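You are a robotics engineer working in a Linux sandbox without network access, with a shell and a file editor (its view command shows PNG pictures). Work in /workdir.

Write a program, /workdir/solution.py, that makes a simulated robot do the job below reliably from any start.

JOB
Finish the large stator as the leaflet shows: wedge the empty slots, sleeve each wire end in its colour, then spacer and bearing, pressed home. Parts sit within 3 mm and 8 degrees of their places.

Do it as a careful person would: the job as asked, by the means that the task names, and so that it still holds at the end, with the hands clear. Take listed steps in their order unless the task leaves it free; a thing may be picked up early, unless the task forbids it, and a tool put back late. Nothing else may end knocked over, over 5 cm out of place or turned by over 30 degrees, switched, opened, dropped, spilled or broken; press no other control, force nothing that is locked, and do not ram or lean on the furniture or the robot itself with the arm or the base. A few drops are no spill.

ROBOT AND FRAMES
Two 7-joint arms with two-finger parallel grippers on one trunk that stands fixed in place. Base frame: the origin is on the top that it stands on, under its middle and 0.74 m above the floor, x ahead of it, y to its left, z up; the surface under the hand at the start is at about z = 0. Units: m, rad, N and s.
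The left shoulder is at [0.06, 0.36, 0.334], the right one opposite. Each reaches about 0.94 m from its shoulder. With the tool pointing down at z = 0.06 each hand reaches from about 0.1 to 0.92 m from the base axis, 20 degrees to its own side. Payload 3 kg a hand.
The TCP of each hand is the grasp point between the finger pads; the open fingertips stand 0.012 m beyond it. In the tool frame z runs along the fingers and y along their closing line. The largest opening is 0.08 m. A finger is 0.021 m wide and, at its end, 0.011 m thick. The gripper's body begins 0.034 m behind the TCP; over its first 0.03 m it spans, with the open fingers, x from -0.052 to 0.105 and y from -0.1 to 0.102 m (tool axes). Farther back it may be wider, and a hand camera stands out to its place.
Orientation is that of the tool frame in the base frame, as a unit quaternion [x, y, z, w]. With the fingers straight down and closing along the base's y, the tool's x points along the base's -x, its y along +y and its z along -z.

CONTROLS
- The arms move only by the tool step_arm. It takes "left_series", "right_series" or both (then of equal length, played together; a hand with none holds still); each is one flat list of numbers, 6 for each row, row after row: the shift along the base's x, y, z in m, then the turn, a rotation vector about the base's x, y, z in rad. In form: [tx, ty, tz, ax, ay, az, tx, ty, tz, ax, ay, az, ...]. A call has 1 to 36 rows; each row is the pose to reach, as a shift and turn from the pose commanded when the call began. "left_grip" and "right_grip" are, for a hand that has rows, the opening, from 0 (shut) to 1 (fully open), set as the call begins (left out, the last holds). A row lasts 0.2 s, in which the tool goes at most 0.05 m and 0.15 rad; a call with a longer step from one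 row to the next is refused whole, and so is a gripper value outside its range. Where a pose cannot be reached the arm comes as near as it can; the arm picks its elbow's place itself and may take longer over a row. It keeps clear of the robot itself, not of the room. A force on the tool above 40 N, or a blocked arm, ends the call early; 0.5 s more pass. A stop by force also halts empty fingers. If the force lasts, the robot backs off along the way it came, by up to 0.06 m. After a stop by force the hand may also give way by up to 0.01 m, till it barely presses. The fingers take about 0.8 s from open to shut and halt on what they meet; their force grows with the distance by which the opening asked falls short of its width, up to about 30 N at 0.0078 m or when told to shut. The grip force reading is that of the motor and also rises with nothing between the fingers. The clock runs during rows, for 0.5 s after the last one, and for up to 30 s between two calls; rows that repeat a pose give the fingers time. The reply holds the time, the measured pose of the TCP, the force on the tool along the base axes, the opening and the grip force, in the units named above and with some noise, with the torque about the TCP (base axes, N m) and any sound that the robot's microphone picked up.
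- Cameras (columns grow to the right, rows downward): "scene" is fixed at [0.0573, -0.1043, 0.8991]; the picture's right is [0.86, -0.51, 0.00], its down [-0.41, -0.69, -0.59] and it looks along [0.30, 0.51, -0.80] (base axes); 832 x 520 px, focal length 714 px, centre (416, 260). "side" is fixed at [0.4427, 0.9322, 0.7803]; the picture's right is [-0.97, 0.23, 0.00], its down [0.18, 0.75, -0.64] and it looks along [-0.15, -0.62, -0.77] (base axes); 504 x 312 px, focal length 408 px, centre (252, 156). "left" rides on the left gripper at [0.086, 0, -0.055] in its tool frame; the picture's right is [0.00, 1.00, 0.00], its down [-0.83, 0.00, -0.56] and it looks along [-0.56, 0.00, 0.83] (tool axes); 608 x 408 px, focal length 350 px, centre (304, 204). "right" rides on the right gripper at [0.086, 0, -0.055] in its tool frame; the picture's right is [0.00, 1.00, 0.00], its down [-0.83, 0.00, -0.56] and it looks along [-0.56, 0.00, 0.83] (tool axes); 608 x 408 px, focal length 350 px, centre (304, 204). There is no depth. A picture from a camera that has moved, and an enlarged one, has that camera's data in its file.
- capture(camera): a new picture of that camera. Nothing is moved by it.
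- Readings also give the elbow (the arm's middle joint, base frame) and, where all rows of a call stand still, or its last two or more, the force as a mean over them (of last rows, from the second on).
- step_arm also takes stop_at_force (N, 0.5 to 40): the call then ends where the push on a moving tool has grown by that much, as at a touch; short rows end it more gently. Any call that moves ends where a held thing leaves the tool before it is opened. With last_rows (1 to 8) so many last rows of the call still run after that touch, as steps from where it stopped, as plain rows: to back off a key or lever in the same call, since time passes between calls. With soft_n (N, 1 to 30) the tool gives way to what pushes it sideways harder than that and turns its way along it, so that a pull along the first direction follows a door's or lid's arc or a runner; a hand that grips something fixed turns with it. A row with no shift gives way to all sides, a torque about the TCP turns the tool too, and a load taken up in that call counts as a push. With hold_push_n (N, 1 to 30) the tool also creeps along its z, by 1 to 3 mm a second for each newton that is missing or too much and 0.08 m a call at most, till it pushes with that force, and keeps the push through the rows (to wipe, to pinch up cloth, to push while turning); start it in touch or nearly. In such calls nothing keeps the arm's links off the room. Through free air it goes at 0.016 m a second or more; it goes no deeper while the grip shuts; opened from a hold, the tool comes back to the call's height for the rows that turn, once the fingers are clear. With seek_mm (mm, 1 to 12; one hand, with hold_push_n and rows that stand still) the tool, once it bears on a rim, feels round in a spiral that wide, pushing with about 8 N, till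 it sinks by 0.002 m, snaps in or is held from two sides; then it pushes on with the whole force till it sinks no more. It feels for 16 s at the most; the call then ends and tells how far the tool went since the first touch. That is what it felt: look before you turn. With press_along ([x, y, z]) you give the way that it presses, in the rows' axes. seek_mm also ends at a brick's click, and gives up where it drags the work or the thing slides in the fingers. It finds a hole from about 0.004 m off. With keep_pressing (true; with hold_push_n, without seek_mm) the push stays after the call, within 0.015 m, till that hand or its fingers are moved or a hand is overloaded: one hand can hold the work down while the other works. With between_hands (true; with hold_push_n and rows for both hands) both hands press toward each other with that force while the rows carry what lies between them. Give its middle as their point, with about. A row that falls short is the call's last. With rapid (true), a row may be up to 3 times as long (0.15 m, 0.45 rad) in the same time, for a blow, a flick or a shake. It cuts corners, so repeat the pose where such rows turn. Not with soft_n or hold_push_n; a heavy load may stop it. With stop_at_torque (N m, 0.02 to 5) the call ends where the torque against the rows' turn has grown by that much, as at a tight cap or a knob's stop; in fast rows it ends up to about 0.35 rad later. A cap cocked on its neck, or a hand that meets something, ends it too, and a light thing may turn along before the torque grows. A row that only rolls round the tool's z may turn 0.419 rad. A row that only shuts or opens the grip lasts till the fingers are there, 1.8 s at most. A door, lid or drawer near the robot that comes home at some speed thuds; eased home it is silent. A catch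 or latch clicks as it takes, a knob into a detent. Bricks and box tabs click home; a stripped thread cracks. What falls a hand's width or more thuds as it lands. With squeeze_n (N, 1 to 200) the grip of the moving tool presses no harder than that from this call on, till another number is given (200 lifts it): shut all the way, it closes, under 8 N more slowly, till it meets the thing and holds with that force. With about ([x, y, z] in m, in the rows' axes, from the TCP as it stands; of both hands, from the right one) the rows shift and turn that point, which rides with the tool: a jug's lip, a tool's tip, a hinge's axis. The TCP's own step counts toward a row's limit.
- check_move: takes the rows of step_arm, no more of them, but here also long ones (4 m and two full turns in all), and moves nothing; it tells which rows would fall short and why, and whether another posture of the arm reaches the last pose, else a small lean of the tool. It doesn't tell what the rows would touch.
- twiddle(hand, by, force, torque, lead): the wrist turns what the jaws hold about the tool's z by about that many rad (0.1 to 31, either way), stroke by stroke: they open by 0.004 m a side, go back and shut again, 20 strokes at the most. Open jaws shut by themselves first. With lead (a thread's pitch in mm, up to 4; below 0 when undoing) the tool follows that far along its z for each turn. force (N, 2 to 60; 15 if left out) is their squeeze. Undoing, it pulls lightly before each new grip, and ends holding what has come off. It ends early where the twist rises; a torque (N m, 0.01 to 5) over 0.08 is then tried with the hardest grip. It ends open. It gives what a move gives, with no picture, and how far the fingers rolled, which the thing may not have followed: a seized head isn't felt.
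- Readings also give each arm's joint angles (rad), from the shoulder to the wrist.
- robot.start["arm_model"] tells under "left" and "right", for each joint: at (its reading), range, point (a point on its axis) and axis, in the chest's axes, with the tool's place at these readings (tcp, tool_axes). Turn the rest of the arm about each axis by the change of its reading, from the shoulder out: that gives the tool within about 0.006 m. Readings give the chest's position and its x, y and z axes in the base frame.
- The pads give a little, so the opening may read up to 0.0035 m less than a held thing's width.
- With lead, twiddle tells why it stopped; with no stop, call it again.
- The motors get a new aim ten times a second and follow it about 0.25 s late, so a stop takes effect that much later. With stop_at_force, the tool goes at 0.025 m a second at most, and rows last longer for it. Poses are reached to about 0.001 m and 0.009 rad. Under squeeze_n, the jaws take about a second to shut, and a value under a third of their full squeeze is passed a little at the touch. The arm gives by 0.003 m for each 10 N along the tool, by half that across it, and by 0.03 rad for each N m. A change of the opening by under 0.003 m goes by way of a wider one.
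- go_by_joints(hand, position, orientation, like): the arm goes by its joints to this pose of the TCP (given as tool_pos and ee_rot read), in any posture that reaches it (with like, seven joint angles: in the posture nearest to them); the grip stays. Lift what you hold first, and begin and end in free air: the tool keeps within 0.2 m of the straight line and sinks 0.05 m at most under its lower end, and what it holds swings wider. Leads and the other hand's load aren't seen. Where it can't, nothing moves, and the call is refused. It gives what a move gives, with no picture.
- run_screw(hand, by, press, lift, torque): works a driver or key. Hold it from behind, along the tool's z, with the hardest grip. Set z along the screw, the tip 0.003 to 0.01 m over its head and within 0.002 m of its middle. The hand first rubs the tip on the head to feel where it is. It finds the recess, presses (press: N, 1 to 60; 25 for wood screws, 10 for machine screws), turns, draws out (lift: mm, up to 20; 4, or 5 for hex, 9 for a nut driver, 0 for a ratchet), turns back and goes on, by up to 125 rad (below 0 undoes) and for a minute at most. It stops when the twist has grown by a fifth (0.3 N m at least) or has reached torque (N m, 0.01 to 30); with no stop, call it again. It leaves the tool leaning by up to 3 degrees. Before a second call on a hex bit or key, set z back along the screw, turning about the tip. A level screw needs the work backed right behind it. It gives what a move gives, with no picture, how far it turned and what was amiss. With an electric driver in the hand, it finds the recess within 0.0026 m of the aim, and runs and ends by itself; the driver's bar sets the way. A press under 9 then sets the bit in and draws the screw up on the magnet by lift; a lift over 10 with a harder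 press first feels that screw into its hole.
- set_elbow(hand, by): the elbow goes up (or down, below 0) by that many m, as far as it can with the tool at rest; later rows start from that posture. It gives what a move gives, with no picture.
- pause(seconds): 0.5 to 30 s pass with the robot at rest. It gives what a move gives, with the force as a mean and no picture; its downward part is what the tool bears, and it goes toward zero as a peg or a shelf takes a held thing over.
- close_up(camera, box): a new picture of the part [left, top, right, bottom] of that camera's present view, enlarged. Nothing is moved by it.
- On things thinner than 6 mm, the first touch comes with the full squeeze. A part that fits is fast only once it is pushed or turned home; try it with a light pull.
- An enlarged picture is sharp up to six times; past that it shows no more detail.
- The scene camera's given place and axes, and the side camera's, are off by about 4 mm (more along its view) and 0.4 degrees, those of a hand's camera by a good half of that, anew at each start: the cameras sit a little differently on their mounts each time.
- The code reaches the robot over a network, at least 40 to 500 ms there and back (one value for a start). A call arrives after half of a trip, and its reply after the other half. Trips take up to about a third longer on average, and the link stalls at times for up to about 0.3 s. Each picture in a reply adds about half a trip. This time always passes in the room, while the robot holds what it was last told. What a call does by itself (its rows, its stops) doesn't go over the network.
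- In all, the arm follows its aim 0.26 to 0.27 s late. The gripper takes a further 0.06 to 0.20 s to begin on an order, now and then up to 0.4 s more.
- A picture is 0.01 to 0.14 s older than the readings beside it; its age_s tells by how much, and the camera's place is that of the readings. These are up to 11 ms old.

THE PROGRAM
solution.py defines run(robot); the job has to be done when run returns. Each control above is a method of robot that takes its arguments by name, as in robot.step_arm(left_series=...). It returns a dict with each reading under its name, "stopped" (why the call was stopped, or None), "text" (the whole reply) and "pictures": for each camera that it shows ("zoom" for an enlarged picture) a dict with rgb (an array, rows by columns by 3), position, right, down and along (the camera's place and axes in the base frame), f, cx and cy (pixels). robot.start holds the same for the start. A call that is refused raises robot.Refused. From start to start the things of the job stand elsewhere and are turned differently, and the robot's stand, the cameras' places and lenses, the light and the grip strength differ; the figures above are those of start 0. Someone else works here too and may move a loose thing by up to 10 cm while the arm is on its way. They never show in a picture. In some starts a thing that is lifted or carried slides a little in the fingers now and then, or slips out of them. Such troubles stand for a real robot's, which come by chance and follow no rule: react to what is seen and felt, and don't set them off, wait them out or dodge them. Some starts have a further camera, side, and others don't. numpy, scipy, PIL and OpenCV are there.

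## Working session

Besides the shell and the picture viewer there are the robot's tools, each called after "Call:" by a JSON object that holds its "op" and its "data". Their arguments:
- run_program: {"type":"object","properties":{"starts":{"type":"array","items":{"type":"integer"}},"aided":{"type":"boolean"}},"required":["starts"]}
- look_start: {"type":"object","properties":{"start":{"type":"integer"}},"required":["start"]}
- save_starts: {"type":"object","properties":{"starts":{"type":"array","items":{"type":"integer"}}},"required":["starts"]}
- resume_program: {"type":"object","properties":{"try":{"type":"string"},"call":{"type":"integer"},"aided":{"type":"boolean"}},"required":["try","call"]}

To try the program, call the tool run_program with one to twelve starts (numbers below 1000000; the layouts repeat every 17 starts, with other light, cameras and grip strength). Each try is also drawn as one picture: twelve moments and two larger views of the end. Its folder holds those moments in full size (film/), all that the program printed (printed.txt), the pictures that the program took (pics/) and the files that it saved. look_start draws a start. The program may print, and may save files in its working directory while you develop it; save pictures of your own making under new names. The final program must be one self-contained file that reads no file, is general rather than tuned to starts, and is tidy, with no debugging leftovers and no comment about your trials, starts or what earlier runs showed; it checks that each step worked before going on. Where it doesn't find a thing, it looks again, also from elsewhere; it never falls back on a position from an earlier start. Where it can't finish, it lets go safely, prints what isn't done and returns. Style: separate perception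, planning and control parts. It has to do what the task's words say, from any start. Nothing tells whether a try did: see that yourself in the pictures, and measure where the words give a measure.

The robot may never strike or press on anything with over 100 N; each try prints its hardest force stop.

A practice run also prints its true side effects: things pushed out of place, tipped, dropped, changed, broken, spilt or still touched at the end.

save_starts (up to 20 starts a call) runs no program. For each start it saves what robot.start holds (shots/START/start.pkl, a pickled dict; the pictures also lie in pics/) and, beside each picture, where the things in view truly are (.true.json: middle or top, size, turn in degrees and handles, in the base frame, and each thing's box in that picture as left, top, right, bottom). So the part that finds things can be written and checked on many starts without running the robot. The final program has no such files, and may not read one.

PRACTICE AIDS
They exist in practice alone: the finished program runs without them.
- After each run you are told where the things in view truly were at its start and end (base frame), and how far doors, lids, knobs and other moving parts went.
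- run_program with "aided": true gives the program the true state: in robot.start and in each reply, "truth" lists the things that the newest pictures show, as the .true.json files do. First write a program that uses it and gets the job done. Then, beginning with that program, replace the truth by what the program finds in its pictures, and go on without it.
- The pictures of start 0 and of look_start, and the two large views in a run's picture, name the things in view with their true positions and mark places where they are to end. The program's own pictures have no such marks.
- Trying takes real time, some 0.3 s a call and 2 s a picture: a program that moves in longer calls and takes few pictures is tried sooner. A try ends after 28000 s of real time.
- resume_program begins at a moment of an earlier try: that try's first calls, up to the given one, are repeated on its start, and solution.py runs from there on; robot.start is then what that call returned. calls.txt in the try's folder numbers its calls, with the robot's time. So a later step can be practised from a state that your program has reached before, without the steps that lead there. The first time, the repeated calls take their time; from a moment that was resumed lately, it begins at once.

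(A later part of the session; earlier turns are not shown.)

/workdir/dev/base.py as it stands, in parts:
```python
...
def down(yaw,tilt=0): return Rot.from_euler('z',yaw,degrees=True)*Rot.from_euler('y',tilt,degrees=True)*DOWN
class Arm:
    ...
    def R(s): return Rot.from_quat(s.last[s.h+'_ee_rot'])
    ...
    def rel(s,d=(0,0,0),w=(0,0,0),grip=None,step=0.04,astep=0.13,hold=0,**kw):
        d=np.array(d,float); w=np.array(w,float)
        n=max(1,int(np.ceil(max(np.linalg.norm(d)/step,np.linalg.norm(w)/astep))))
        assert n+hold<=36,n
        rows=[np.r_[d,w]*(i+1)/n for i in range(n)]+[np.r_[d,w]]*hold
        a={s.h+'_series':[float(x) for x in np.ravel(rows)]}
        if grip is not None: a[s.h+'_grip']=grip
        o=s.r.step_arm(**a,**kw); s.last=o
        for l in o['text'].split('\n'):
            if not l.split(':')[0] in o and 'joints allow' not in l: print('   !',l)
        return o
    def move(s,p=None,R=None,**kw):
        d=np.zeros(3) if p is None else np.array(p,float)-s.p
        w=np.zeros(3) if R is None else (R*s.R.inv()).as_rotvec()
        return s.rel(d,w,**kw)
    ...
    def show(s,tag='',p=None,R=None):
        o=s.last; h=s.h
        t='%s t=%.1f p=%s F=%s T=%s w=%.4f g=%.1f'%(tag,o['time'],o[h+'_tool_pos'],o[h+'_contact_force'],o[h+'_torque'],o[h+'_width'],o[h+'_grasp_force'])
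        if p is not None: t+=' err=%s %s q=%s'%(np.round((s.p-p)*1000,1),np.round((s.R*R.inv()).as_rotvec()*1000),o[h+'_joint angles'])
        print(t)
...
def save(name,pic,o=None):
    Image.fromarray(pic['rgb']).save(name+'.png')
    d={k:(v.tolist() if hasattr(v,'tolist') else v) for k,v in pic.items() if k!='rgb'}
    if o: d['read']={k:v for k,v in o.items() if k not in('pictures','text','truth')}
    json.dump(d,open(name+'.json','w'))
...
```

View /workdir/runs/003_start5/film/11_79s.png

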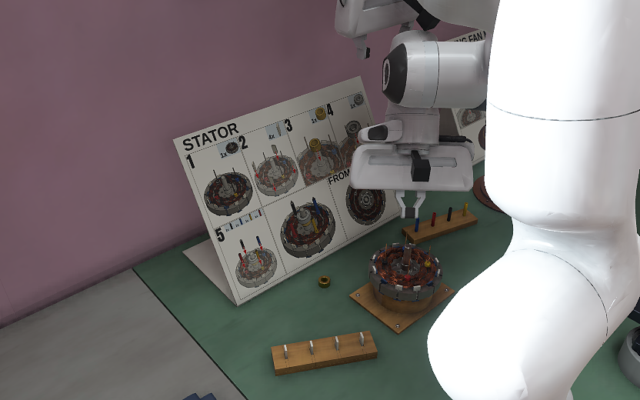

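```bash
cd /workdir; cat > dev/mont.py <<'E'
import sys
from PIL import Image, ImageDraw
def mont(files,out='/tmp/a.png',cols=2,scale=1.0):
    ims=[Image.open(f) if isinstance(f,str) else Image.fromarray(f) for f in files]
    w,h=int(ims[0].size[0]*scale),int(ims[0].size[1]*scale)
    W=Image.new('RGB',(w*cols,h*((len(ims)+cols-1)//cols)))
    for n,im in enumerate(ims):
        im=im.convert('RGB').resize((w,h),Image.LANCZOS)
        if isinstance(files[n],str): ImageDraw.Draw(im).text((3,3),files[n].split('/')[-1],fill=(255,255,0))
        W.paste(im,(w*(n%cols),h*(n//cols)))
    W.save(out)
if __name__=='__main__':
    mont(sys.argv[4:],sys.argv[1],int(sys.argv[2]),float(sys.argv[3]))
E
cd runs/003_start5; python3 ../../dev/mont.py /tmp/a.png 2 1 v0_0.png v0_1.png v0_2.png v0_c.png v3_1.png shut.png; python3 -c "
import json
for f in ['v4_all','v5_all']: print(json.load(open(f+'.json'))['read'])"; grep -n . calls.txt | sed -n 45,52p
```

```text
{'stopped': None, '1.50 times; it has an f, cx and cy of its own': ''}
{'stopped': None, '1.50 times; it has an f, cx and cy of its own': ''}
45:45 57.3 s close_up
46:46 58.0 s close_up
47:47 58.7 s close_up
48:48 59.4 s close_up
49:49 60.0 s close_up
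50:50 60.8 s close_up
51:51 62.3 s step_arm
52:52 63.4 s step_arm
```

View /tmp/a.png

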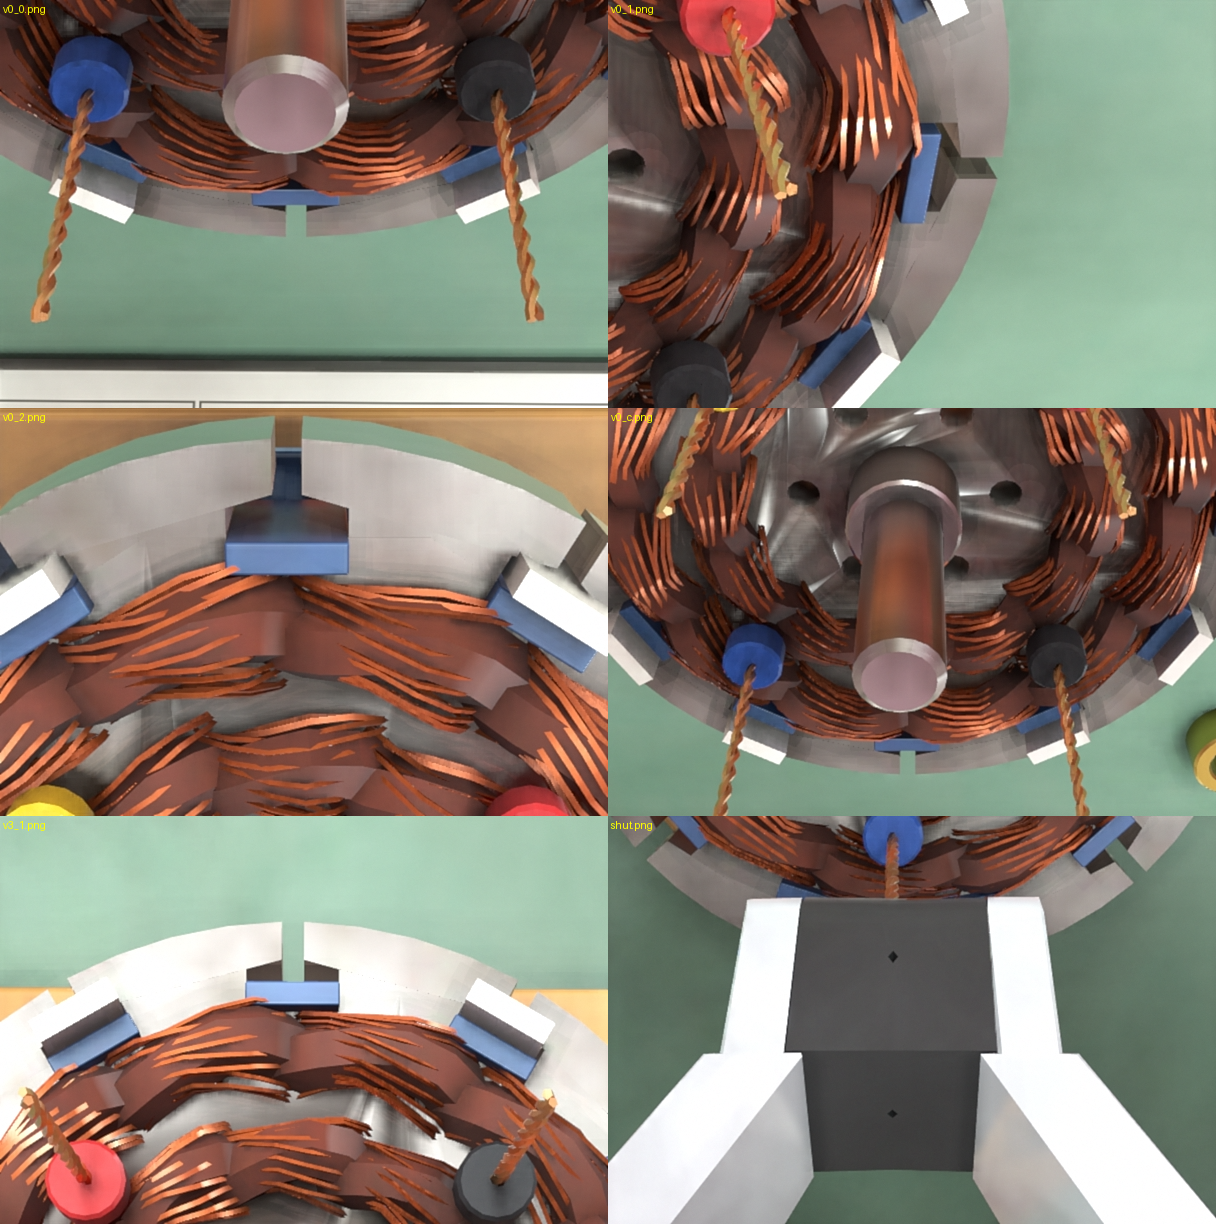

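```bash
cd /workdir; sed -i "s/            if not l.split(':')\[0\] in o and 'joints allow' not in l: print('   !',l)/            k=l.split(':')[0]\n            if not (k.startswith(('left_','right_','chest','time')) or 'joints allow' in l): print('   !',l)/" dev/base.py
cat dev/base.py > solution.py; cat >> solution.py <<'E'
def extra(o): return [l for l in o['text'].split('\n') if not (l.split(':')[0].startswith(('left_','right_','chest','time')) or 'joints allow' in l)]
def run(robot):
    B=Arm(robot,'right'); B.move([0.35,-0.35,0.40],down(0)); B.show('park')
    A=Arm(robot,'left'); A.last=B.last
    C=np.array([0.36,0.37,0.0])
    for tgt in ([0.239,0.351,0.05],[0.218,0.233,0.05],[0.223,0.576,0.013],[0.223,0.456,0.013],[0.126,0.256,0.013],[0.305,0.37,0.085]):
      for yaw in (0,90,-90,170):
        d=np.array(tgt)-A.p; w=(down(yaw)*A.R.inv()).as_rotvec()
        o=robot.check_move(left_series=[float(x) for x in np.r_[d[0],d[1],-0.1,w,d,w]])
        print(tgt,yaw,extra(o), list(o.keys()) if yaw==0 and tgt[0]==0.239 else '')
    A.move(C+[0,0,0.17],down(0),hold=3); p0=A.p; A.show()
    for ax in range(3):
        tr=[]; c=0
        for s in [0.3]*6+[-0.3]*8+[0.3]*2:
            d=np.zeros(3); d[ax]=s/1000; c+=s
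            A.rel(d); tr.append('%.1f:%s'%(c,np.round((A.p-p0)*1000,1).tolist()))
        print('axis',ax,' '.join(tr))
    # repeatability of approach from above
    for k in range(6):
        A.rel([0,0,0.02]); a=A.p-p0; A.rel([0,0,-0.02],step=0.005,hold=2); print('updown',np.round(a*1000,1),np.round((A.p-p0)*1000,1))
    for k in range(6):
        A.rel([0.0003,0,0.02]); a=A.p-p0; A.rel([0,0,-0.02],step=0.005,hold=2); print('updown+0.3x',np.round(a*1000,1),np.round((A.p-p0)*1000,1))
    for k in range(4):
        A.last=robot.pause(seconds=2); print(np.round((A.p-p0)*1000,1))
E
```

```text
(no output)
```

Call:
{"op": "run_program", "data": {"starts": [4]}}

```text
start 4: the program ran to its end; ended at 127 s after 102 calls; force stops 0; side effects: none; picture: runs/004_start4/film.png
truly, at the start (base frame, m): red sleeve middle [0.232, 0.312, 0.03], turned -100.0 degrees; yellow sleeve middle [0.218, 0.233, 0.03], turned -100.0 degrees; blue sleeve middle [0.239, 0.351, 0.03], turned -100.0 degrees; black sleeve middle [0.225, 0.273, 0.03], turned -100.0 degrees; slot wedge middle [0.208, 0.633, 0.02], turned -60.0 degrees; slot wedge middle [0.228, 0.599, 0.02], turned -60.0 degrees; slot wedge middle [0.248, 0.564, 0.02], turned -60.0 degrees; slot wedge middle [0.268, 0.529, 0.02], turned -60.0 degrees; brass spacer middle [0.459, 0.452, 0.006], turned -109.0 degrees; shielded bearing middle [0.446, 0.261, 0.005], turned 62.0 degrees; large stator middle [0.36, 0.37, 0.061], turned -90.0 degrees; sleeve rack middle [0.228, 0.292, 0.014], turned -100.0 degrees; wedge rack middle [0.238, 0.581, 0.008], turned -60.0 degrees; stator leaflet middle [0.634, 0.37, 0.133], turned -90.0 degrees; upper motor cover middle [0.415, -0.055, 0.021],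 turned -70.0 degrees
truly, at the end (base frame, m): red sleeve middle [0.232, 0.312, 0.03], turned -100.0 degrees; yellow sleeve middle [0.218, 0.233, 0.03], turned -100.0 degrees; blue sleeve middle [0.239, 0.351, 0.03], turned -100.0 degrees; black sleeve middle [0.225, 0.273, 0.03], turned -100.0 degrees; slot wedge middle [0.208, 0.633, 0.02], turned -60.0 degrees; slot wedge middle [0.228, 0.599, 0.02], turned -60.0 degrees; slot wedge middle [0.248, 0.564, 0.02], turned -60.0 degrees; slot wedge middle [0.268, 0.529, 0.02], turned -60.0 degrees; brass spacer middle [0.459, 0.452, 0.006], turned -109.0 degrees; shielded bearing middle [0.446, 0.261, 0.005], turned 62.0 degrees; large stator middle [0.36, 0.37, 0.061], turned -90.0 degrees; sleeve rack middle [0.228, 0.292, 0.014], turned -100.0 degrees; stator leaflet middle [0.634, 0.37, 0.133], turned -90.0 degrees; wedge rack middle [0.238, 0.581, 0.008], turned -60.0 degrees; yellow screwdriver middle [0.505, -0.332, 0.083], turned -90.0 degrees; lower motor cover middle [0.36, -0.28, 0.018], turned -90.0 degrees
 fall short: row 2 (row 2: the arm would meet the robot's body; short by 0.135 m and 0.0 rad; another posture of the arm reaches the last pose)"] 
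[0.305, 0.37, 0.085] 90 ['left hand would fall short: row 1, 2 (row 1: joint 4, 7 at its end (1 is at the shoulder); short by 0.004 m and 0.052 rad; another posture of the arm reaches the last pose)'] 
[0.305, 0.37, 0.085] -90 ["left hand would fall short: row 2 (row 2: the arm would meet the robot's body; short by 0.135 m and 0.0 rad; another posture of the arm reaches the last pose)"] 
[0.305, 0.37, 0.085] 170 ["left hand would fall short: row 1, 2 (row 1: the arm would meet the robot's body; short by 0.008 m and 0.192 rad; another posture of the arm reaches the last pose)"] 
 t=17.3 p=[0.3582, 0.3726, 0.1708] F=[-0.3, 0.4, -0.3] T=[0.0, -0.01, -0.01] w=0.0801 g=0.0
axis 0 0.3:[1.2, -0.8, -0.2] 0.6:[1.2, -0.8, -0.2] 0.9:[2.1, -1.2, -0.1] 1.2:[2.1, -1.2, 0.0] 1.5:[2.8, -1.6, -0.2] 1.8:[2.9, -1.6, -0.1] 1.5:[2.9, -1.6, -0.1] 1.2:[2.6, -2.7, -0.3] 0.9:[2.6, -2.7, -0.3] 0.6:[1.8, -2.2, 0.0] 0.3:[1.7, -2.2, -1.4] -0.0:[1.8, -2.2, -1.3] -0.3:[0.2, -2.6, -1.2] -0.6:[0.2, -2.5, -1.3] -0.3:[0.2, -2.5, -1.3] -0.0:[0.6, -2.5, -0.3]
axis 1 0.3:[0.5, -2.5, -0.4] 0.6:[0.9, -1.4, -0.3] 0.9:[1.4, -0.7, -0.3] 1.2:[1.4, -0.8, -0.3] 1.5:[1.4, -0.8, -0.3] 1.8:[1.4, -0.8, -0.3] 1.5:[1.4, -0.8, -0.3] 1.2:[1.4, -0.8, -0.3] 0.9:[1.4, -0.8, -0.3] 0.6:[1.9, -2.1, -0.4] 0.3:[1.9, -2.1, -0.4] -0.0:[1.9, -2.1, -0.4] -0.3:[1.9, -2.1, -0.4] -0.6:[1.5, -3.0, -0.4] -0.3:[1.5, -3.0, -0.4] -0.0:[1.5, -3.0, -0.4]
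axis 2 0.3:[1.5, -3.0, -0.4] 0.6:[1.9, -2.3, -0.4] 0.9:[1.9, -2.3, -0.3] 1.2:[1.3, -2.0, 0.4] 1.5:[1.4, -2.1, 0.0] 1.8:[1.1, -1.9, 1.1] 1.5:[1.1, -1.9, 1.0] 1.2:[2.0, -2.5, -0.1] 0.9:[1.4, -2.9, -0.6] 0.6:[1.4, -2.9, -0.6] 0.3:[1.4, -2.9, -0.6] -0.0:[1.4, -2.9, -0.6] -0.3:[1.4, -2.9, -0.6] -0.6:[1.4, -2.9, -0.6] -0.3:[1.4, -2.9, -0.6] -0.0:[1.4, -2.9, -0.6]
updown [ 0.1 -2.2 20.2] [ 1.6 -2.7 -0.3]
updown [ 2.2 -0.7 20.5] [ 2.4 -1.3 -0.2]
updown [ 2.2 -1.3 19.8] [ 2.2 -1.4  0.1]
updown [ 2.  -2.2 20.4] [ 2.  -2.6  0.2]
updown [ 1.7 -1.  19.5] [ 1.3 -1.6  0.1]
updown [ 1.6 -2.  19.6] [ 1.  -2.7 -0.7]
updown+0.3x [ 2.  -2.3 19.2] [ 2.2 -2.7 -0.9]
updown+0.3x [ 2.4 -3.  19.6] [ 2.3 -2.8 -0.4]
updown+0.3x [ 1.6 -3.8 19.5] [ 2.7 -3.3 -0.9]
updown+0.3x [ 2.3 -3.2 20.3] [ 2.5 -2.7  0. ]
updown+0.3x [ 2.5 -3.  19.8] [ 2.8 -2.1 -1. ]
updown+0.3x [ 3.5 -1.9 20. ] [ 2.8 -2.5 -0.8]
[ 2.8 -2.5 -0.8]
[ 2.8 -2.5 -0.8]
[ 2.8 -2.5 -0.8]
[ 2.8 -2.5 -0.8]
```

```bash
cd /workdir; cat $(ls -d runs/* | tail -1)/printed.txt | cut -c1-600
```

```text
park t=3.6 p=[0.3504, -0.3495, 0.3996] F=[-0.4, -0.5, -0.1] T=[0.0, 0.04, -0.02] w=0.0800 g=0.0
[0.239, 0.351, 0.05] 0 ["left hand would fall short: row 1, 2 (row 1: the arm would meet the robot's body; short by 0.062 m and 0.0 rad; no clear posture reaches the last pose from here; it does with the tool turned by [-0.367, 0.367, 0.0] rad about the base axes)"] ['stopped', 'text', 'left hand would fall short', 'pictures']
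[0.239, 0.351, 0.05] 90 ["left hand would fall short: row 1, 2 (row 1: the arm would meet the robot's body; short by 0.064 m and 0.698 rad; no clear posture reaches the last pose from here; it does with the tool turned by [0.0, 0.524, 0.0] rad about the base axes)"] 
[0.239, 0.351, 0.05] -90 ["left hand would fall short: row 1, 2 (row 1: the arm would meet the robot's body; short by 0.051 m and 0.559 rad; no clear posture reaches the last pose from here; it does with the tool turned by [0.0, 0.524, 0.0] rad about the base axes)"] 
[0.239, 0.351, 0.05] 170 ["left hand would fall short: row 1, 2 (row 1: the arm would meet the robot's body; short by 0.062 m and 1.274 rad; another posture of the arm reaches the last pose)"] 
[0.218, 0.233, 0.05] 0 ['left hand would fall short: row 1, 2 (row 1: joint 2, 4 at its end (1 is at the shoulder); short by 0.078 m and 0.0 rad; another posture of the arm reaches the last pose)'] 
[0.218, 0.233, 0.05] 90 ["left hand would fall short: row 1, 2 (row 1: the arm would meet the robot's body; short by 0.087 m and 0.576 rad; another posture of the arm reaches the last pose)"] 
[0.218, 0.233, 0.05] -90 ["left hand would fall short: row 1, 2 (row 1: the arm would meet the robot's body; short by 0.113 m and 0.75 rad; another posture of the arm reaches the last pose)"] 
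[0.218, 0.233, 0.05] 170 ["left hand would fall short: row 1, 2 (row 1: the arm would meet the robot's body; short by 0.104 m and 1.292 rad; another posture of the arm reaches the last pose)"] 
[0.223, 0.576, 0.013] 0 ['every row is in reach'] 
[0.223, 0.576, 0.013] 90 ['every row is in reach'] 
[0.223, 0.576, 0.013] -90 ['every row is in reach'] 
[0.223, 0.576, 0.013] 170 ['every row is in reach'] 
[0.223, 0.456, 0.013] 0 ['left hand would fall short: row 1, 2 (row 1: joint 2, 4 at its end (1 is at the shoulder); short by 0.037 m and 0.0 rad; another posture of the arm reaches the last pose)'] 
[0.223, 0.456, 0.013] 90 ["left hand would fall short: row 1, 2 (row 1: the arm would meet the robot's body; short by 0.049 m and 0.559 rad; no clear posture reaches the last pose from here; it does with the tool turned by [-0.262, 0.0, 0.0] rad about the base axes)"] 
[0.223, 0.456, 0.013] -90 ["left hand would fall short: row 1, 2 (row 1: the arm would meet the robot's body; short by 0.052 m and 0.593 rad; no clear posture reaches the last pose from here; it does with the tool turned by [0.0, 0.262, 0.0] rad about the base axes)"] 
[0.223, 0.456, 0.013] 170 ["left hand would fall short: row 1, 2 (row 1: the arm would meet the robot's body; short by 0.051 m and 1.082 rad; another posture of the arm reaches the last pose)"] 
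[0.126, 0.256, 0.013] 0 ["left hand would fall short: row 1, 2 (row 1: the arm would meet the robot's body; short by 0.176 m and 0.0 rad; no clear posture reaches the last pose from here)"] 
[0.126, 0.256, 0.013] 90 ["left hand would fall short: row 1, 2 (row 1: the arm would meet the robot's body; short by 0.178 m and 1.03 rad; no clear posture reaches the last pose from here)"] 
[0.126, 0.256, 0.013] -90 ["left hand would fall short: row 1, 2 (row 1: the arm would meet the robot's body; short by 0.178 m and 1.03 rad; no clear posture reaches the last pose from here)"] 
[0.126, 0.256, 0.013] 170 ["left hand would fall short: row 1, 2 (row 1: the arm would meet the robot's body; short by 0.167 m and 1.815 rad; no clear posture reaches the last pose from here)"] 
[0.305, 0.37, 0.085] 0 ["left hand would fall short: row 2 (row 2: the arm would meet the robot's body; short by 0.135 m and 0.0 rad; another posture of the arm reaches the last pose)"] 
[0.305, 0.37, 0.085] 90 ['left hand would fall short: row 1, 2 (row 1: joint 4, 7 at its end (1 is at the shoulder); short by 0.004 m and 0.052 rad; another posture of the arm reaches the last pose)'] 
[0.305, 0.37, 0.085] -90 ["left hand would fall short: row 2 (row 2: the arm would meet the robot's body; short by 0.135 m and 0.0 rad; another posture of the arm reaches the last pose)"] 
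[0.305, 0.37, 0.085] 170 ["left hand would fall short: row 1, 2 (row 1: the arm would meet the robot's body; short by 0.008 m and 0.192 rad; another posture of the arm reaches the last pose)"] 
 t=17.3 p=[0.3582, 0.3726, 0.1708] F=[-0.3, 0.4, -0.3] T=[0.0, -0.01, -0.01] w=0.0801 g=0.0
axis 0 0.3:[1.2, -0.8, -0.2] 0.6:[1.2, -0.8, -0.2] 0.9:[2.1, -1.2, -0.1] 1.2:[2.1, -1.2, 0.0] 1.5:[2.8, -1.6, -0.2] 1.8:[2.9, -1.6, -0.1] 1.5:[2.9, -1.6, -0.1] 1.2:[2.6, -2.7, -0.3] 0.9:[2.6, -2.7, -0.3] 0.6:[1.8, -2.2, 0.0] 0.3:[1.7, -2.2, -1.4] -0.0:[1.8, -2.2, -1.3] -0.3:[0.2, -2.6, -1.2] -0.6:[0.2, -2.5, -1.3] -0.3:[0.2, -2.5, -1.3] -0.0:[0.6, -2.5, -0.3]
axis 1 0.3:[0.5, -2.5, -0.4] 0.6:[0.9, -1.4, -0.3] 0.9:[1.4, -0.7, -0.3] 1.2:[1.4, -0.8, -0.3] 1.5:[1.4, -0.8, -0.3] 1.8:[1.4, -0.8, -0.3] 1.5:[1.4, -0.8, -0.3] 1.2:[1.4, -0.8, -0.3] 0.9:[1.4, -0.8, -0.3] 0.6:[1.9, -2.1, -0.4] 0.3:[1.9, -2.1, -0.4] -0.0:[1.9, -2.1, -0.4] -0.3:[1.9, -2.1, -0.4] -0.6:[1.5, -3.0, -0.4] -0.3:[1.5, -3.0, -0.4] -0.0:[1.5, -3.0, -0.4]
axis 2 0.3:[1.5, -3.0, -0.4] 0.6:[1.9, -2.3, -0.4] 0.9:[1.9, -2.3, -0.3] 1.2:[1.3, -2.0, 0.4] 1.5:[1.4, -2.1, 0.0] 1.8:[1.1, -1.9, 1.1] 1.5:[1.1, -1.9, 1.0] 1.2:[2.0, -2.5, -0.1] 0.9:[1.4, -2.9, -0.6] 0.6:[1.4, -2.9, -0.6] 0.3:[1.4, -2.9, -0.6] -0.0:[1.4, -2.9, -0.6] -0.3:[1.4, -2.9, -0.6] -0.6:[1.4, -2.9, -0.6] -0.3:[1.4, -2.9, -0.6] -0.0:[1.4, -2.9, -0.6]
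updown [ 0.1 -2.2 20.2] [ 1.6 -2.7 -0.3]
updown [ 2.2 -0.7 20.5] [ 2.4 -1.3 -0.2]
updown [ 2.2 -1.3 19.8] [ 2.2 -1.4  0.1]
updown [ 2.  -2.2 20.4] [ 2.  -2.6  0.2]
updown [ 1.7 -1.  19.5] [ 1.3 -1.6  0.1]
updown [ 1.6 -2.  19.6] [ 1.  -2.7 -0.7]
updown+0.3x [ 2.  -2.3 19.2] [ 2.2 -2.7 -0.9]
updown+0.3x [ 2.4 -3.  19.6] [ 2.3 -2.8 -0.4]
updown+0.3x [ 1.6 -3.8 19.5] [ 2.7 -3.3 -0.9]
updown+0.3x [ 2.3 -3.2 20.3] [ 2.5 -2.7  0. ]
updown+0.3x [ 2.5 -3.  19.8] [ 2.8 -2.1 -1. ]
updown+0.3x [ 3.5 -1.9 20. ] [ 2.8 -2.5 -0.8]
[ 2.8 -2.5 -0.8]
[ 2.8 -2.5 -0.8]
[ 2.8 -2.5 -0.8]
[ 2.8 -2.5 -0.8]
```

```bash
cd /workdir
cd runs/003_start5; python3 ../../dev/mont.py /tmp/a.png 2 1 v0_all.png v1_all.png v2_all.png v3_all.png v4_all.png v4_c.png
```

```text
(no output)
```

View /tmp/a.png

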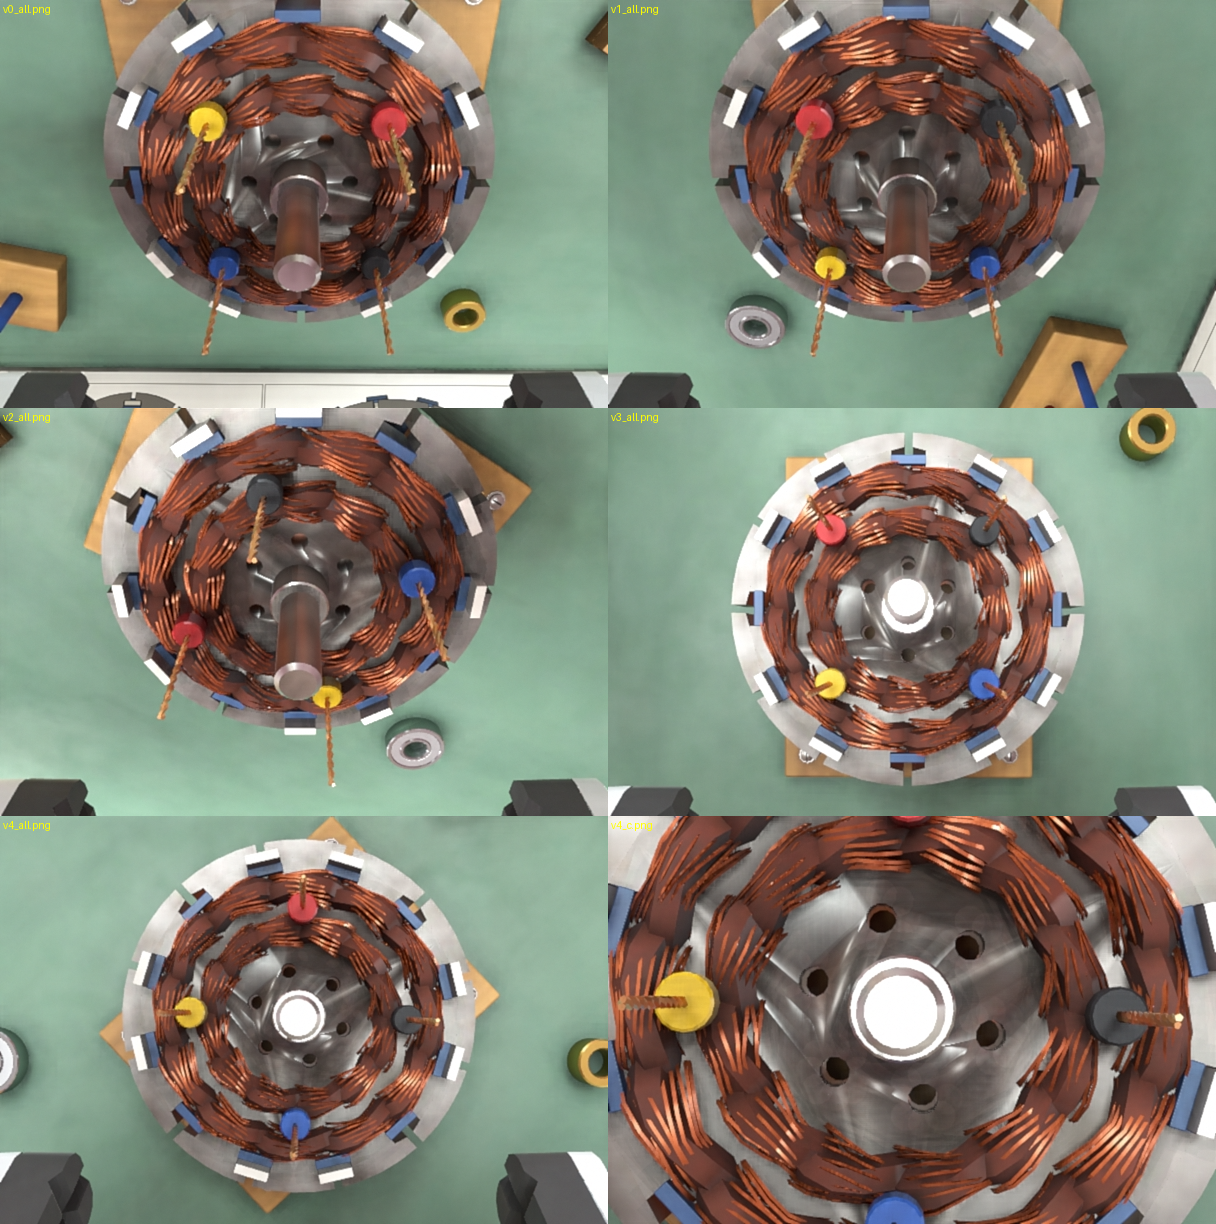

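```bash
cd /workdir; cat > dev/rough.py <<'E'
import json,numpy as np
from scipy.optimize import least_squares
from scipy.spatial.transform import Rotation as Rot
D='runs/003_start5/'
obs={'v0_all':[('col',225,207,124),('tip',225,181,191),('col',135,389,123),('tip',135,412,191),('col',315,224,266),('tip',315,205,352),('col',45,375,266),('tip',45,390,351),('sh',0,297,275),('sd',0,298,195),
 ('w',210,197,39),('w',150,403,39),('w',240,127,108),('w',120,470,108),('w',300,159,264),('w',60,441,264),('rim',90,488,188),('rim',270,110,188),('rim',0,301,322),('lin',90,461,188),('lin',270,136,188),('lin',180,298,14)],
'v1_all':[('col',135,206,121),('tip',135,181,191),('col',45,391,122),('tip',45,414,193),('col',225,221,266),('tip',225,205,353),('col',315,377,266),('tip',315,392,353),('sh',0,299,273)],
'v3_all':[('col',135,222,122),('col',45,377,123),('col',225,222,276),('col',315,376,275),('sh',0,298,189),('tip',135,202,89),('tip',45,395,89),('rim',90,300,25),('rim',270,299,377),('rim',180,123,201),('rim',0,476,202),('lin',90,300,51),('lin',180,151,201),('lin',0,449,202),('lin',270,299,350)],
'v2_all':[('col',45,264,88),('tip',45,252,153),('col',315,417,173),('tip',315,446,251),('col',135,186,226),('tip',135,160,309),('col',225,327,289),('tip',225,333,377),('sh',0,298,276)],
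'v4_all':[('col',135,302,92),('col',225,190,197),('col',45,408,204),('col',315,295,309),('sh',0,298,199)]}
K=['col','tip','sh','sd','w','rim','lin']
def res(x):
    r=[]
    for v,o in obs.items():
        c=json.load(open(D+v+'.json')); R=np.array([c['right'],c['down'],c['along']]).T
        p=np.array(c['position'])+R@x[:3]; R=R@Rot.from_rotvec(x[3:6]).as_matrix()
        for k,a,u,w in o:
            i=K.index(k); rr,z=x[9+2*i:11+2*i]
            if k in('sh','sd'): rr=0
            a=np.radians(a)+x[8]
            d=R.T@(np.array([x[6]+rr*np.cos(a),x[7]+rr*np.sin(a),z])-p)
            r+=[c['cx']+c['f']*d[0]/d[2]-u,c['cy']+c['f']*d[1]/d[2]-w]
    return np.array(r)
x0=np.r_[np.zeros(6),0.36,0.17,0,[0.038,0.08]*7]
s=least_squares(res,x0,x_scale=1e-3); x=s.x
print(np.round(x[:9]*1000,2),np.std(s.fun))
for i,k in enumerate(K): print(k,np.round(x[9+2*i:11+2*i]*1000,2))
E
python3 dev/rough.py
```

```text
[ 1.3300e+00  2.7600e+00  2.3000e-01  6.4100e+00  3.4800e+00  1.7100e+00
  3.5976e+02  1.6973e+02 -3.4400e+00] 1.1146559115364614
col [36.53 76.59]
tip [ 36.25 115.3 ]
sh [-6889.7    112.77]
sd [-1366.21    72.77]
w [56.09 72.59]
rim [61.89 67.35]
lin [52.83 67.61]
```

```bash
cd /workdir; cat > dev/geofit.py <<'E'
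import json,glob,sys,numpy as np,cv2
from scipy.optimize import least_squares
from scipy.spatial.transform import Rotation as Rot
from PIL import Image
sys.path.insert(0,'dev'); from mont import mont
D='runs/003_start5/'
views=[]
for f in sorted(glob.glob(D+'v[0-4]_*.json')):
    c=json.load(open(f)); c['img']=np.array(Image.open(f[:-4]+'png')).astype(np.float32); c['name']=f
    c['R']=np.array([c['right'],c['down'],c['along']]).T; views.append(c)
P=dict(tx=1.3,ty=2.7,tz=.2,rx=6.4,ry=3.5,rz=1.7,x=360,y=170,yaw=0,
 rim_r=62.3,rim_z=66.5,slit=1.3,lin_i=51.4,lin_o=54.3,lin_w=6,lin_z=67.6,w_i=54.6,w_o=57.6,w_w=5.5,w_z=73.5,
 col_r=36.5,col_a=4.5,col_z=76.6,top_a=4.5,top_z=112.8,ch_a=6,ch_z=111.3,sd_a=8.5,sd_z=72.8)
K=list(P)
def seg(a,b,n=6):
    a,b=np.array(a,float),np.array(b,float); t=np.linspace(.15,.85,n)[:,None]
    return a+t*(b-a),np.tile((b-a)/np.linalg.norm(b-a),(n,1))
def circ(c,r,n=24,a0=0,a1=360):
    a=np.radians(np.linspace(a0,a1,n,endpoint=False))
    return np.array(c)+r*np.c_[np.cos(a),np.sin(a),0*a],np.c_[-np.sin(a),np.cos(a),0*a]
def rect(i,o,w,z): return [seg((i,-w,z),(i,w,z)),seg((o,-w,z),(o,w,z)),seg((i,w,z),(o,w,z),3),seg((i,-w,z),(o,-w,z),3)]
def model(g):
    out=[];lab=[]
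    def add(l,es,a):
        R=Rot.from_euler('z',np.radians(a)+g['yaw']/1000).as_matrix()
        for p,t in es: out.append((p@R.T,t@R.T)); lab.extend([l]*len(p))
    for k in range(12):
        add('rim',[circ((0,0,g['rim_z']),g['rim_r'],8,5,28)],30*k)
        add('slit',[seg((58.5,s*g['slit'],g['rim_z']),(62,s*g['slit'],g['rim_z']),3) for s in(-1,1)],30*k) if k%3==0 else 0
        if k%3==0: add('lin',rect(g['lin_i'],g['lin_o'],g['lin_w'],g['lin_z']),30*k)
        else: add('w',rect(g['w_i'],g['w_o'],g['w_w'],g['w_z']),30*k)
    for k in range(4): add('col',[circ((g['col_r'],0,g['col_z']),g['col_a'])],45+90*k)
    add('top',[circ((0,0,g['top_z']),g['top_a'])],0); add('ch',[circ((0,0,g['ch_z']),g['ch_a'])],0); add('sd',[circ((0,0,g['sd_z']),g['sd_a'])],0)
    return (np.vstack([o[0] for o in out])+[g['x'],g['y'],0])/1000,np.vstack([o[1] for o in out]),np.array(lab)
def proj(c,g,X):
    p=np.array(c['position'])+c['R']@np.array([g['tx'],g['ty'],g['tz']])/1000
    R=c['R']@Rot.from_rotvec(np.array([g['rx'],g['ry'],g['rz']])/1000).as_matrix()
    d=(X-p)@R; return np.c_[c['cx']-.5+c['f']*d[:,0]/d[:,2],c['cy']-.5+c['f']*d[:,1]/d[:,2]]
def measure(g,rng):
    X,T,lab=model(g); M=[]
    for c in views:
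        u=proj(c,g,X); t=proj(c,g,X+T*1e-4)-u; t/=np.linalg.norm(t,axis=1)[:,None]; n=np.c_[-t[:,1],t[:,0]]
        r=max(2,rng*c['f']/130); s=np.arange(-np.ceil(r)-1,np.ceil(r)+1.1,.5)
        ok=(u[:,0]>r+3)&(u[:,0]<605-r)&(u[:,1]>r+3)&(u[:,1]<405-r)
        im=cv2.GaussianBlur(c['img'],(0,0),0.8); pr=0
        for o in(-1.5,0,1.5):
            q=(u[:,None]+s[None,:,None]*n[:,None]+o*t[:,None]).astype(np.float32)
            pr=pr+cv2.remap(im,q[...,0],q[...,1],cv2.INTER_CUBIC)/3
        G=np.linalg.norm(pr[:,2:]-pr[:,:-2],axis=2); j=G.argmax(1); ok&=(j>0)&(j<G.shape[1]-1)&(G.max(1)>10); j=np.clip(j,1,G.shape[1]-2); i=np.arange(len(j))
        a,b,d=G[i,j-1],G[i,j],G[i,j+1]; off=s[j+1]+.25*(a-d)/(a-2*b+d-1e-6)
        M.append((ok,u+off[:,None]*n,n))
    return M
def res(x,M):
    g=dict(zip(K,x)); X,T,lab=model(g)
    return np.concatenate([((proj(c,g,X[ok])-q[ok])*n[ok]).sum(1)*130/c['f'] for c,(ok,q,n) in zip(views,M)]+[[(x[2])*0.05]])
x=np.array([P[k] for k in K],float)
for rng,fs in((1.2,.3),(.9,.2),(.7,.1),(.5,.07),(.4,.05)):
    M=measure(dict(zip(K,x)),rng); s=least_squares(res,x,args=(M,),loss='cauchy',f_scale=fs,max_nfev=12); x=s.x
    print(rng,np.median(np.abs(s.fun)),len(s.fun))
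g=dict(zip(K,x)); print({k:round(float(v),2) for k,v in g.items()})
X,T,lab=model(g); L=np.concatenate([lab[m[0]] for m in M])
for l in set(L): print(l,round(np.median(np.abs(s.fun[:-1][L==l])),3),end='; ')
ims=[]
for c in views:
    if c['name'][-9:-5] in('v0_2','v0_1','v0_c','v3_1'):
        im=c['img'].astype(np.uint8).copy()
        for u in proj(c,g,X): cv2.circle(im,tuple(np.round(u*8).astype(int)),8,(0,255,0),-1,cv2.LINE_AA,3)
        ims.append(im)
mont(ims); json.dump(g,open('/tmp/g.json','w'))
E
time python3 dev/geofit.py
```

```text
1.2 0.04769487502236051 4568
0.9 0.0458468749781287 4728
0.7 0.04309085124125676 4722
0.5 0.0417167085074693 4751
0.4 0.04038951608941224 4720
{'tx': 1.47, 'ty': 2.15, 'tz': 0.38, 'rx': 2.9, 'ry': 2.69, 'rz': -3.5, 'x': 359.87, 'y': 169.68, 'yaw': 2.76, 'rim_r': 63.15, 'rim_z': 64.71, 'slit': 1.48, 'lin_i': 51.16, 'lin_o': 54.16, 'lin_w': 6.25, 'lin_z': 67.66, 'w_i': 54.5, 'w_o': 57.73, 'w_w': 5.84, 'w_z': 72.84, 'col_r': 36.41, 'col_a': 5.03, 'col_z': 77.43, 'top_a': 4.91, 'top_z': 113.6, 'ch_a': 6.05, 'ch_z': 112.18, 'sd_a': 8.77, 'sd_z': 75.62}
w 0.032; col 0.045; ch 0.059; rim 0.035; top 0.07; lin 0.044; sd 0.071; slit 0.026; 
real	0m22.345s
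user	0m24.148s
sys	0m0.644s
```

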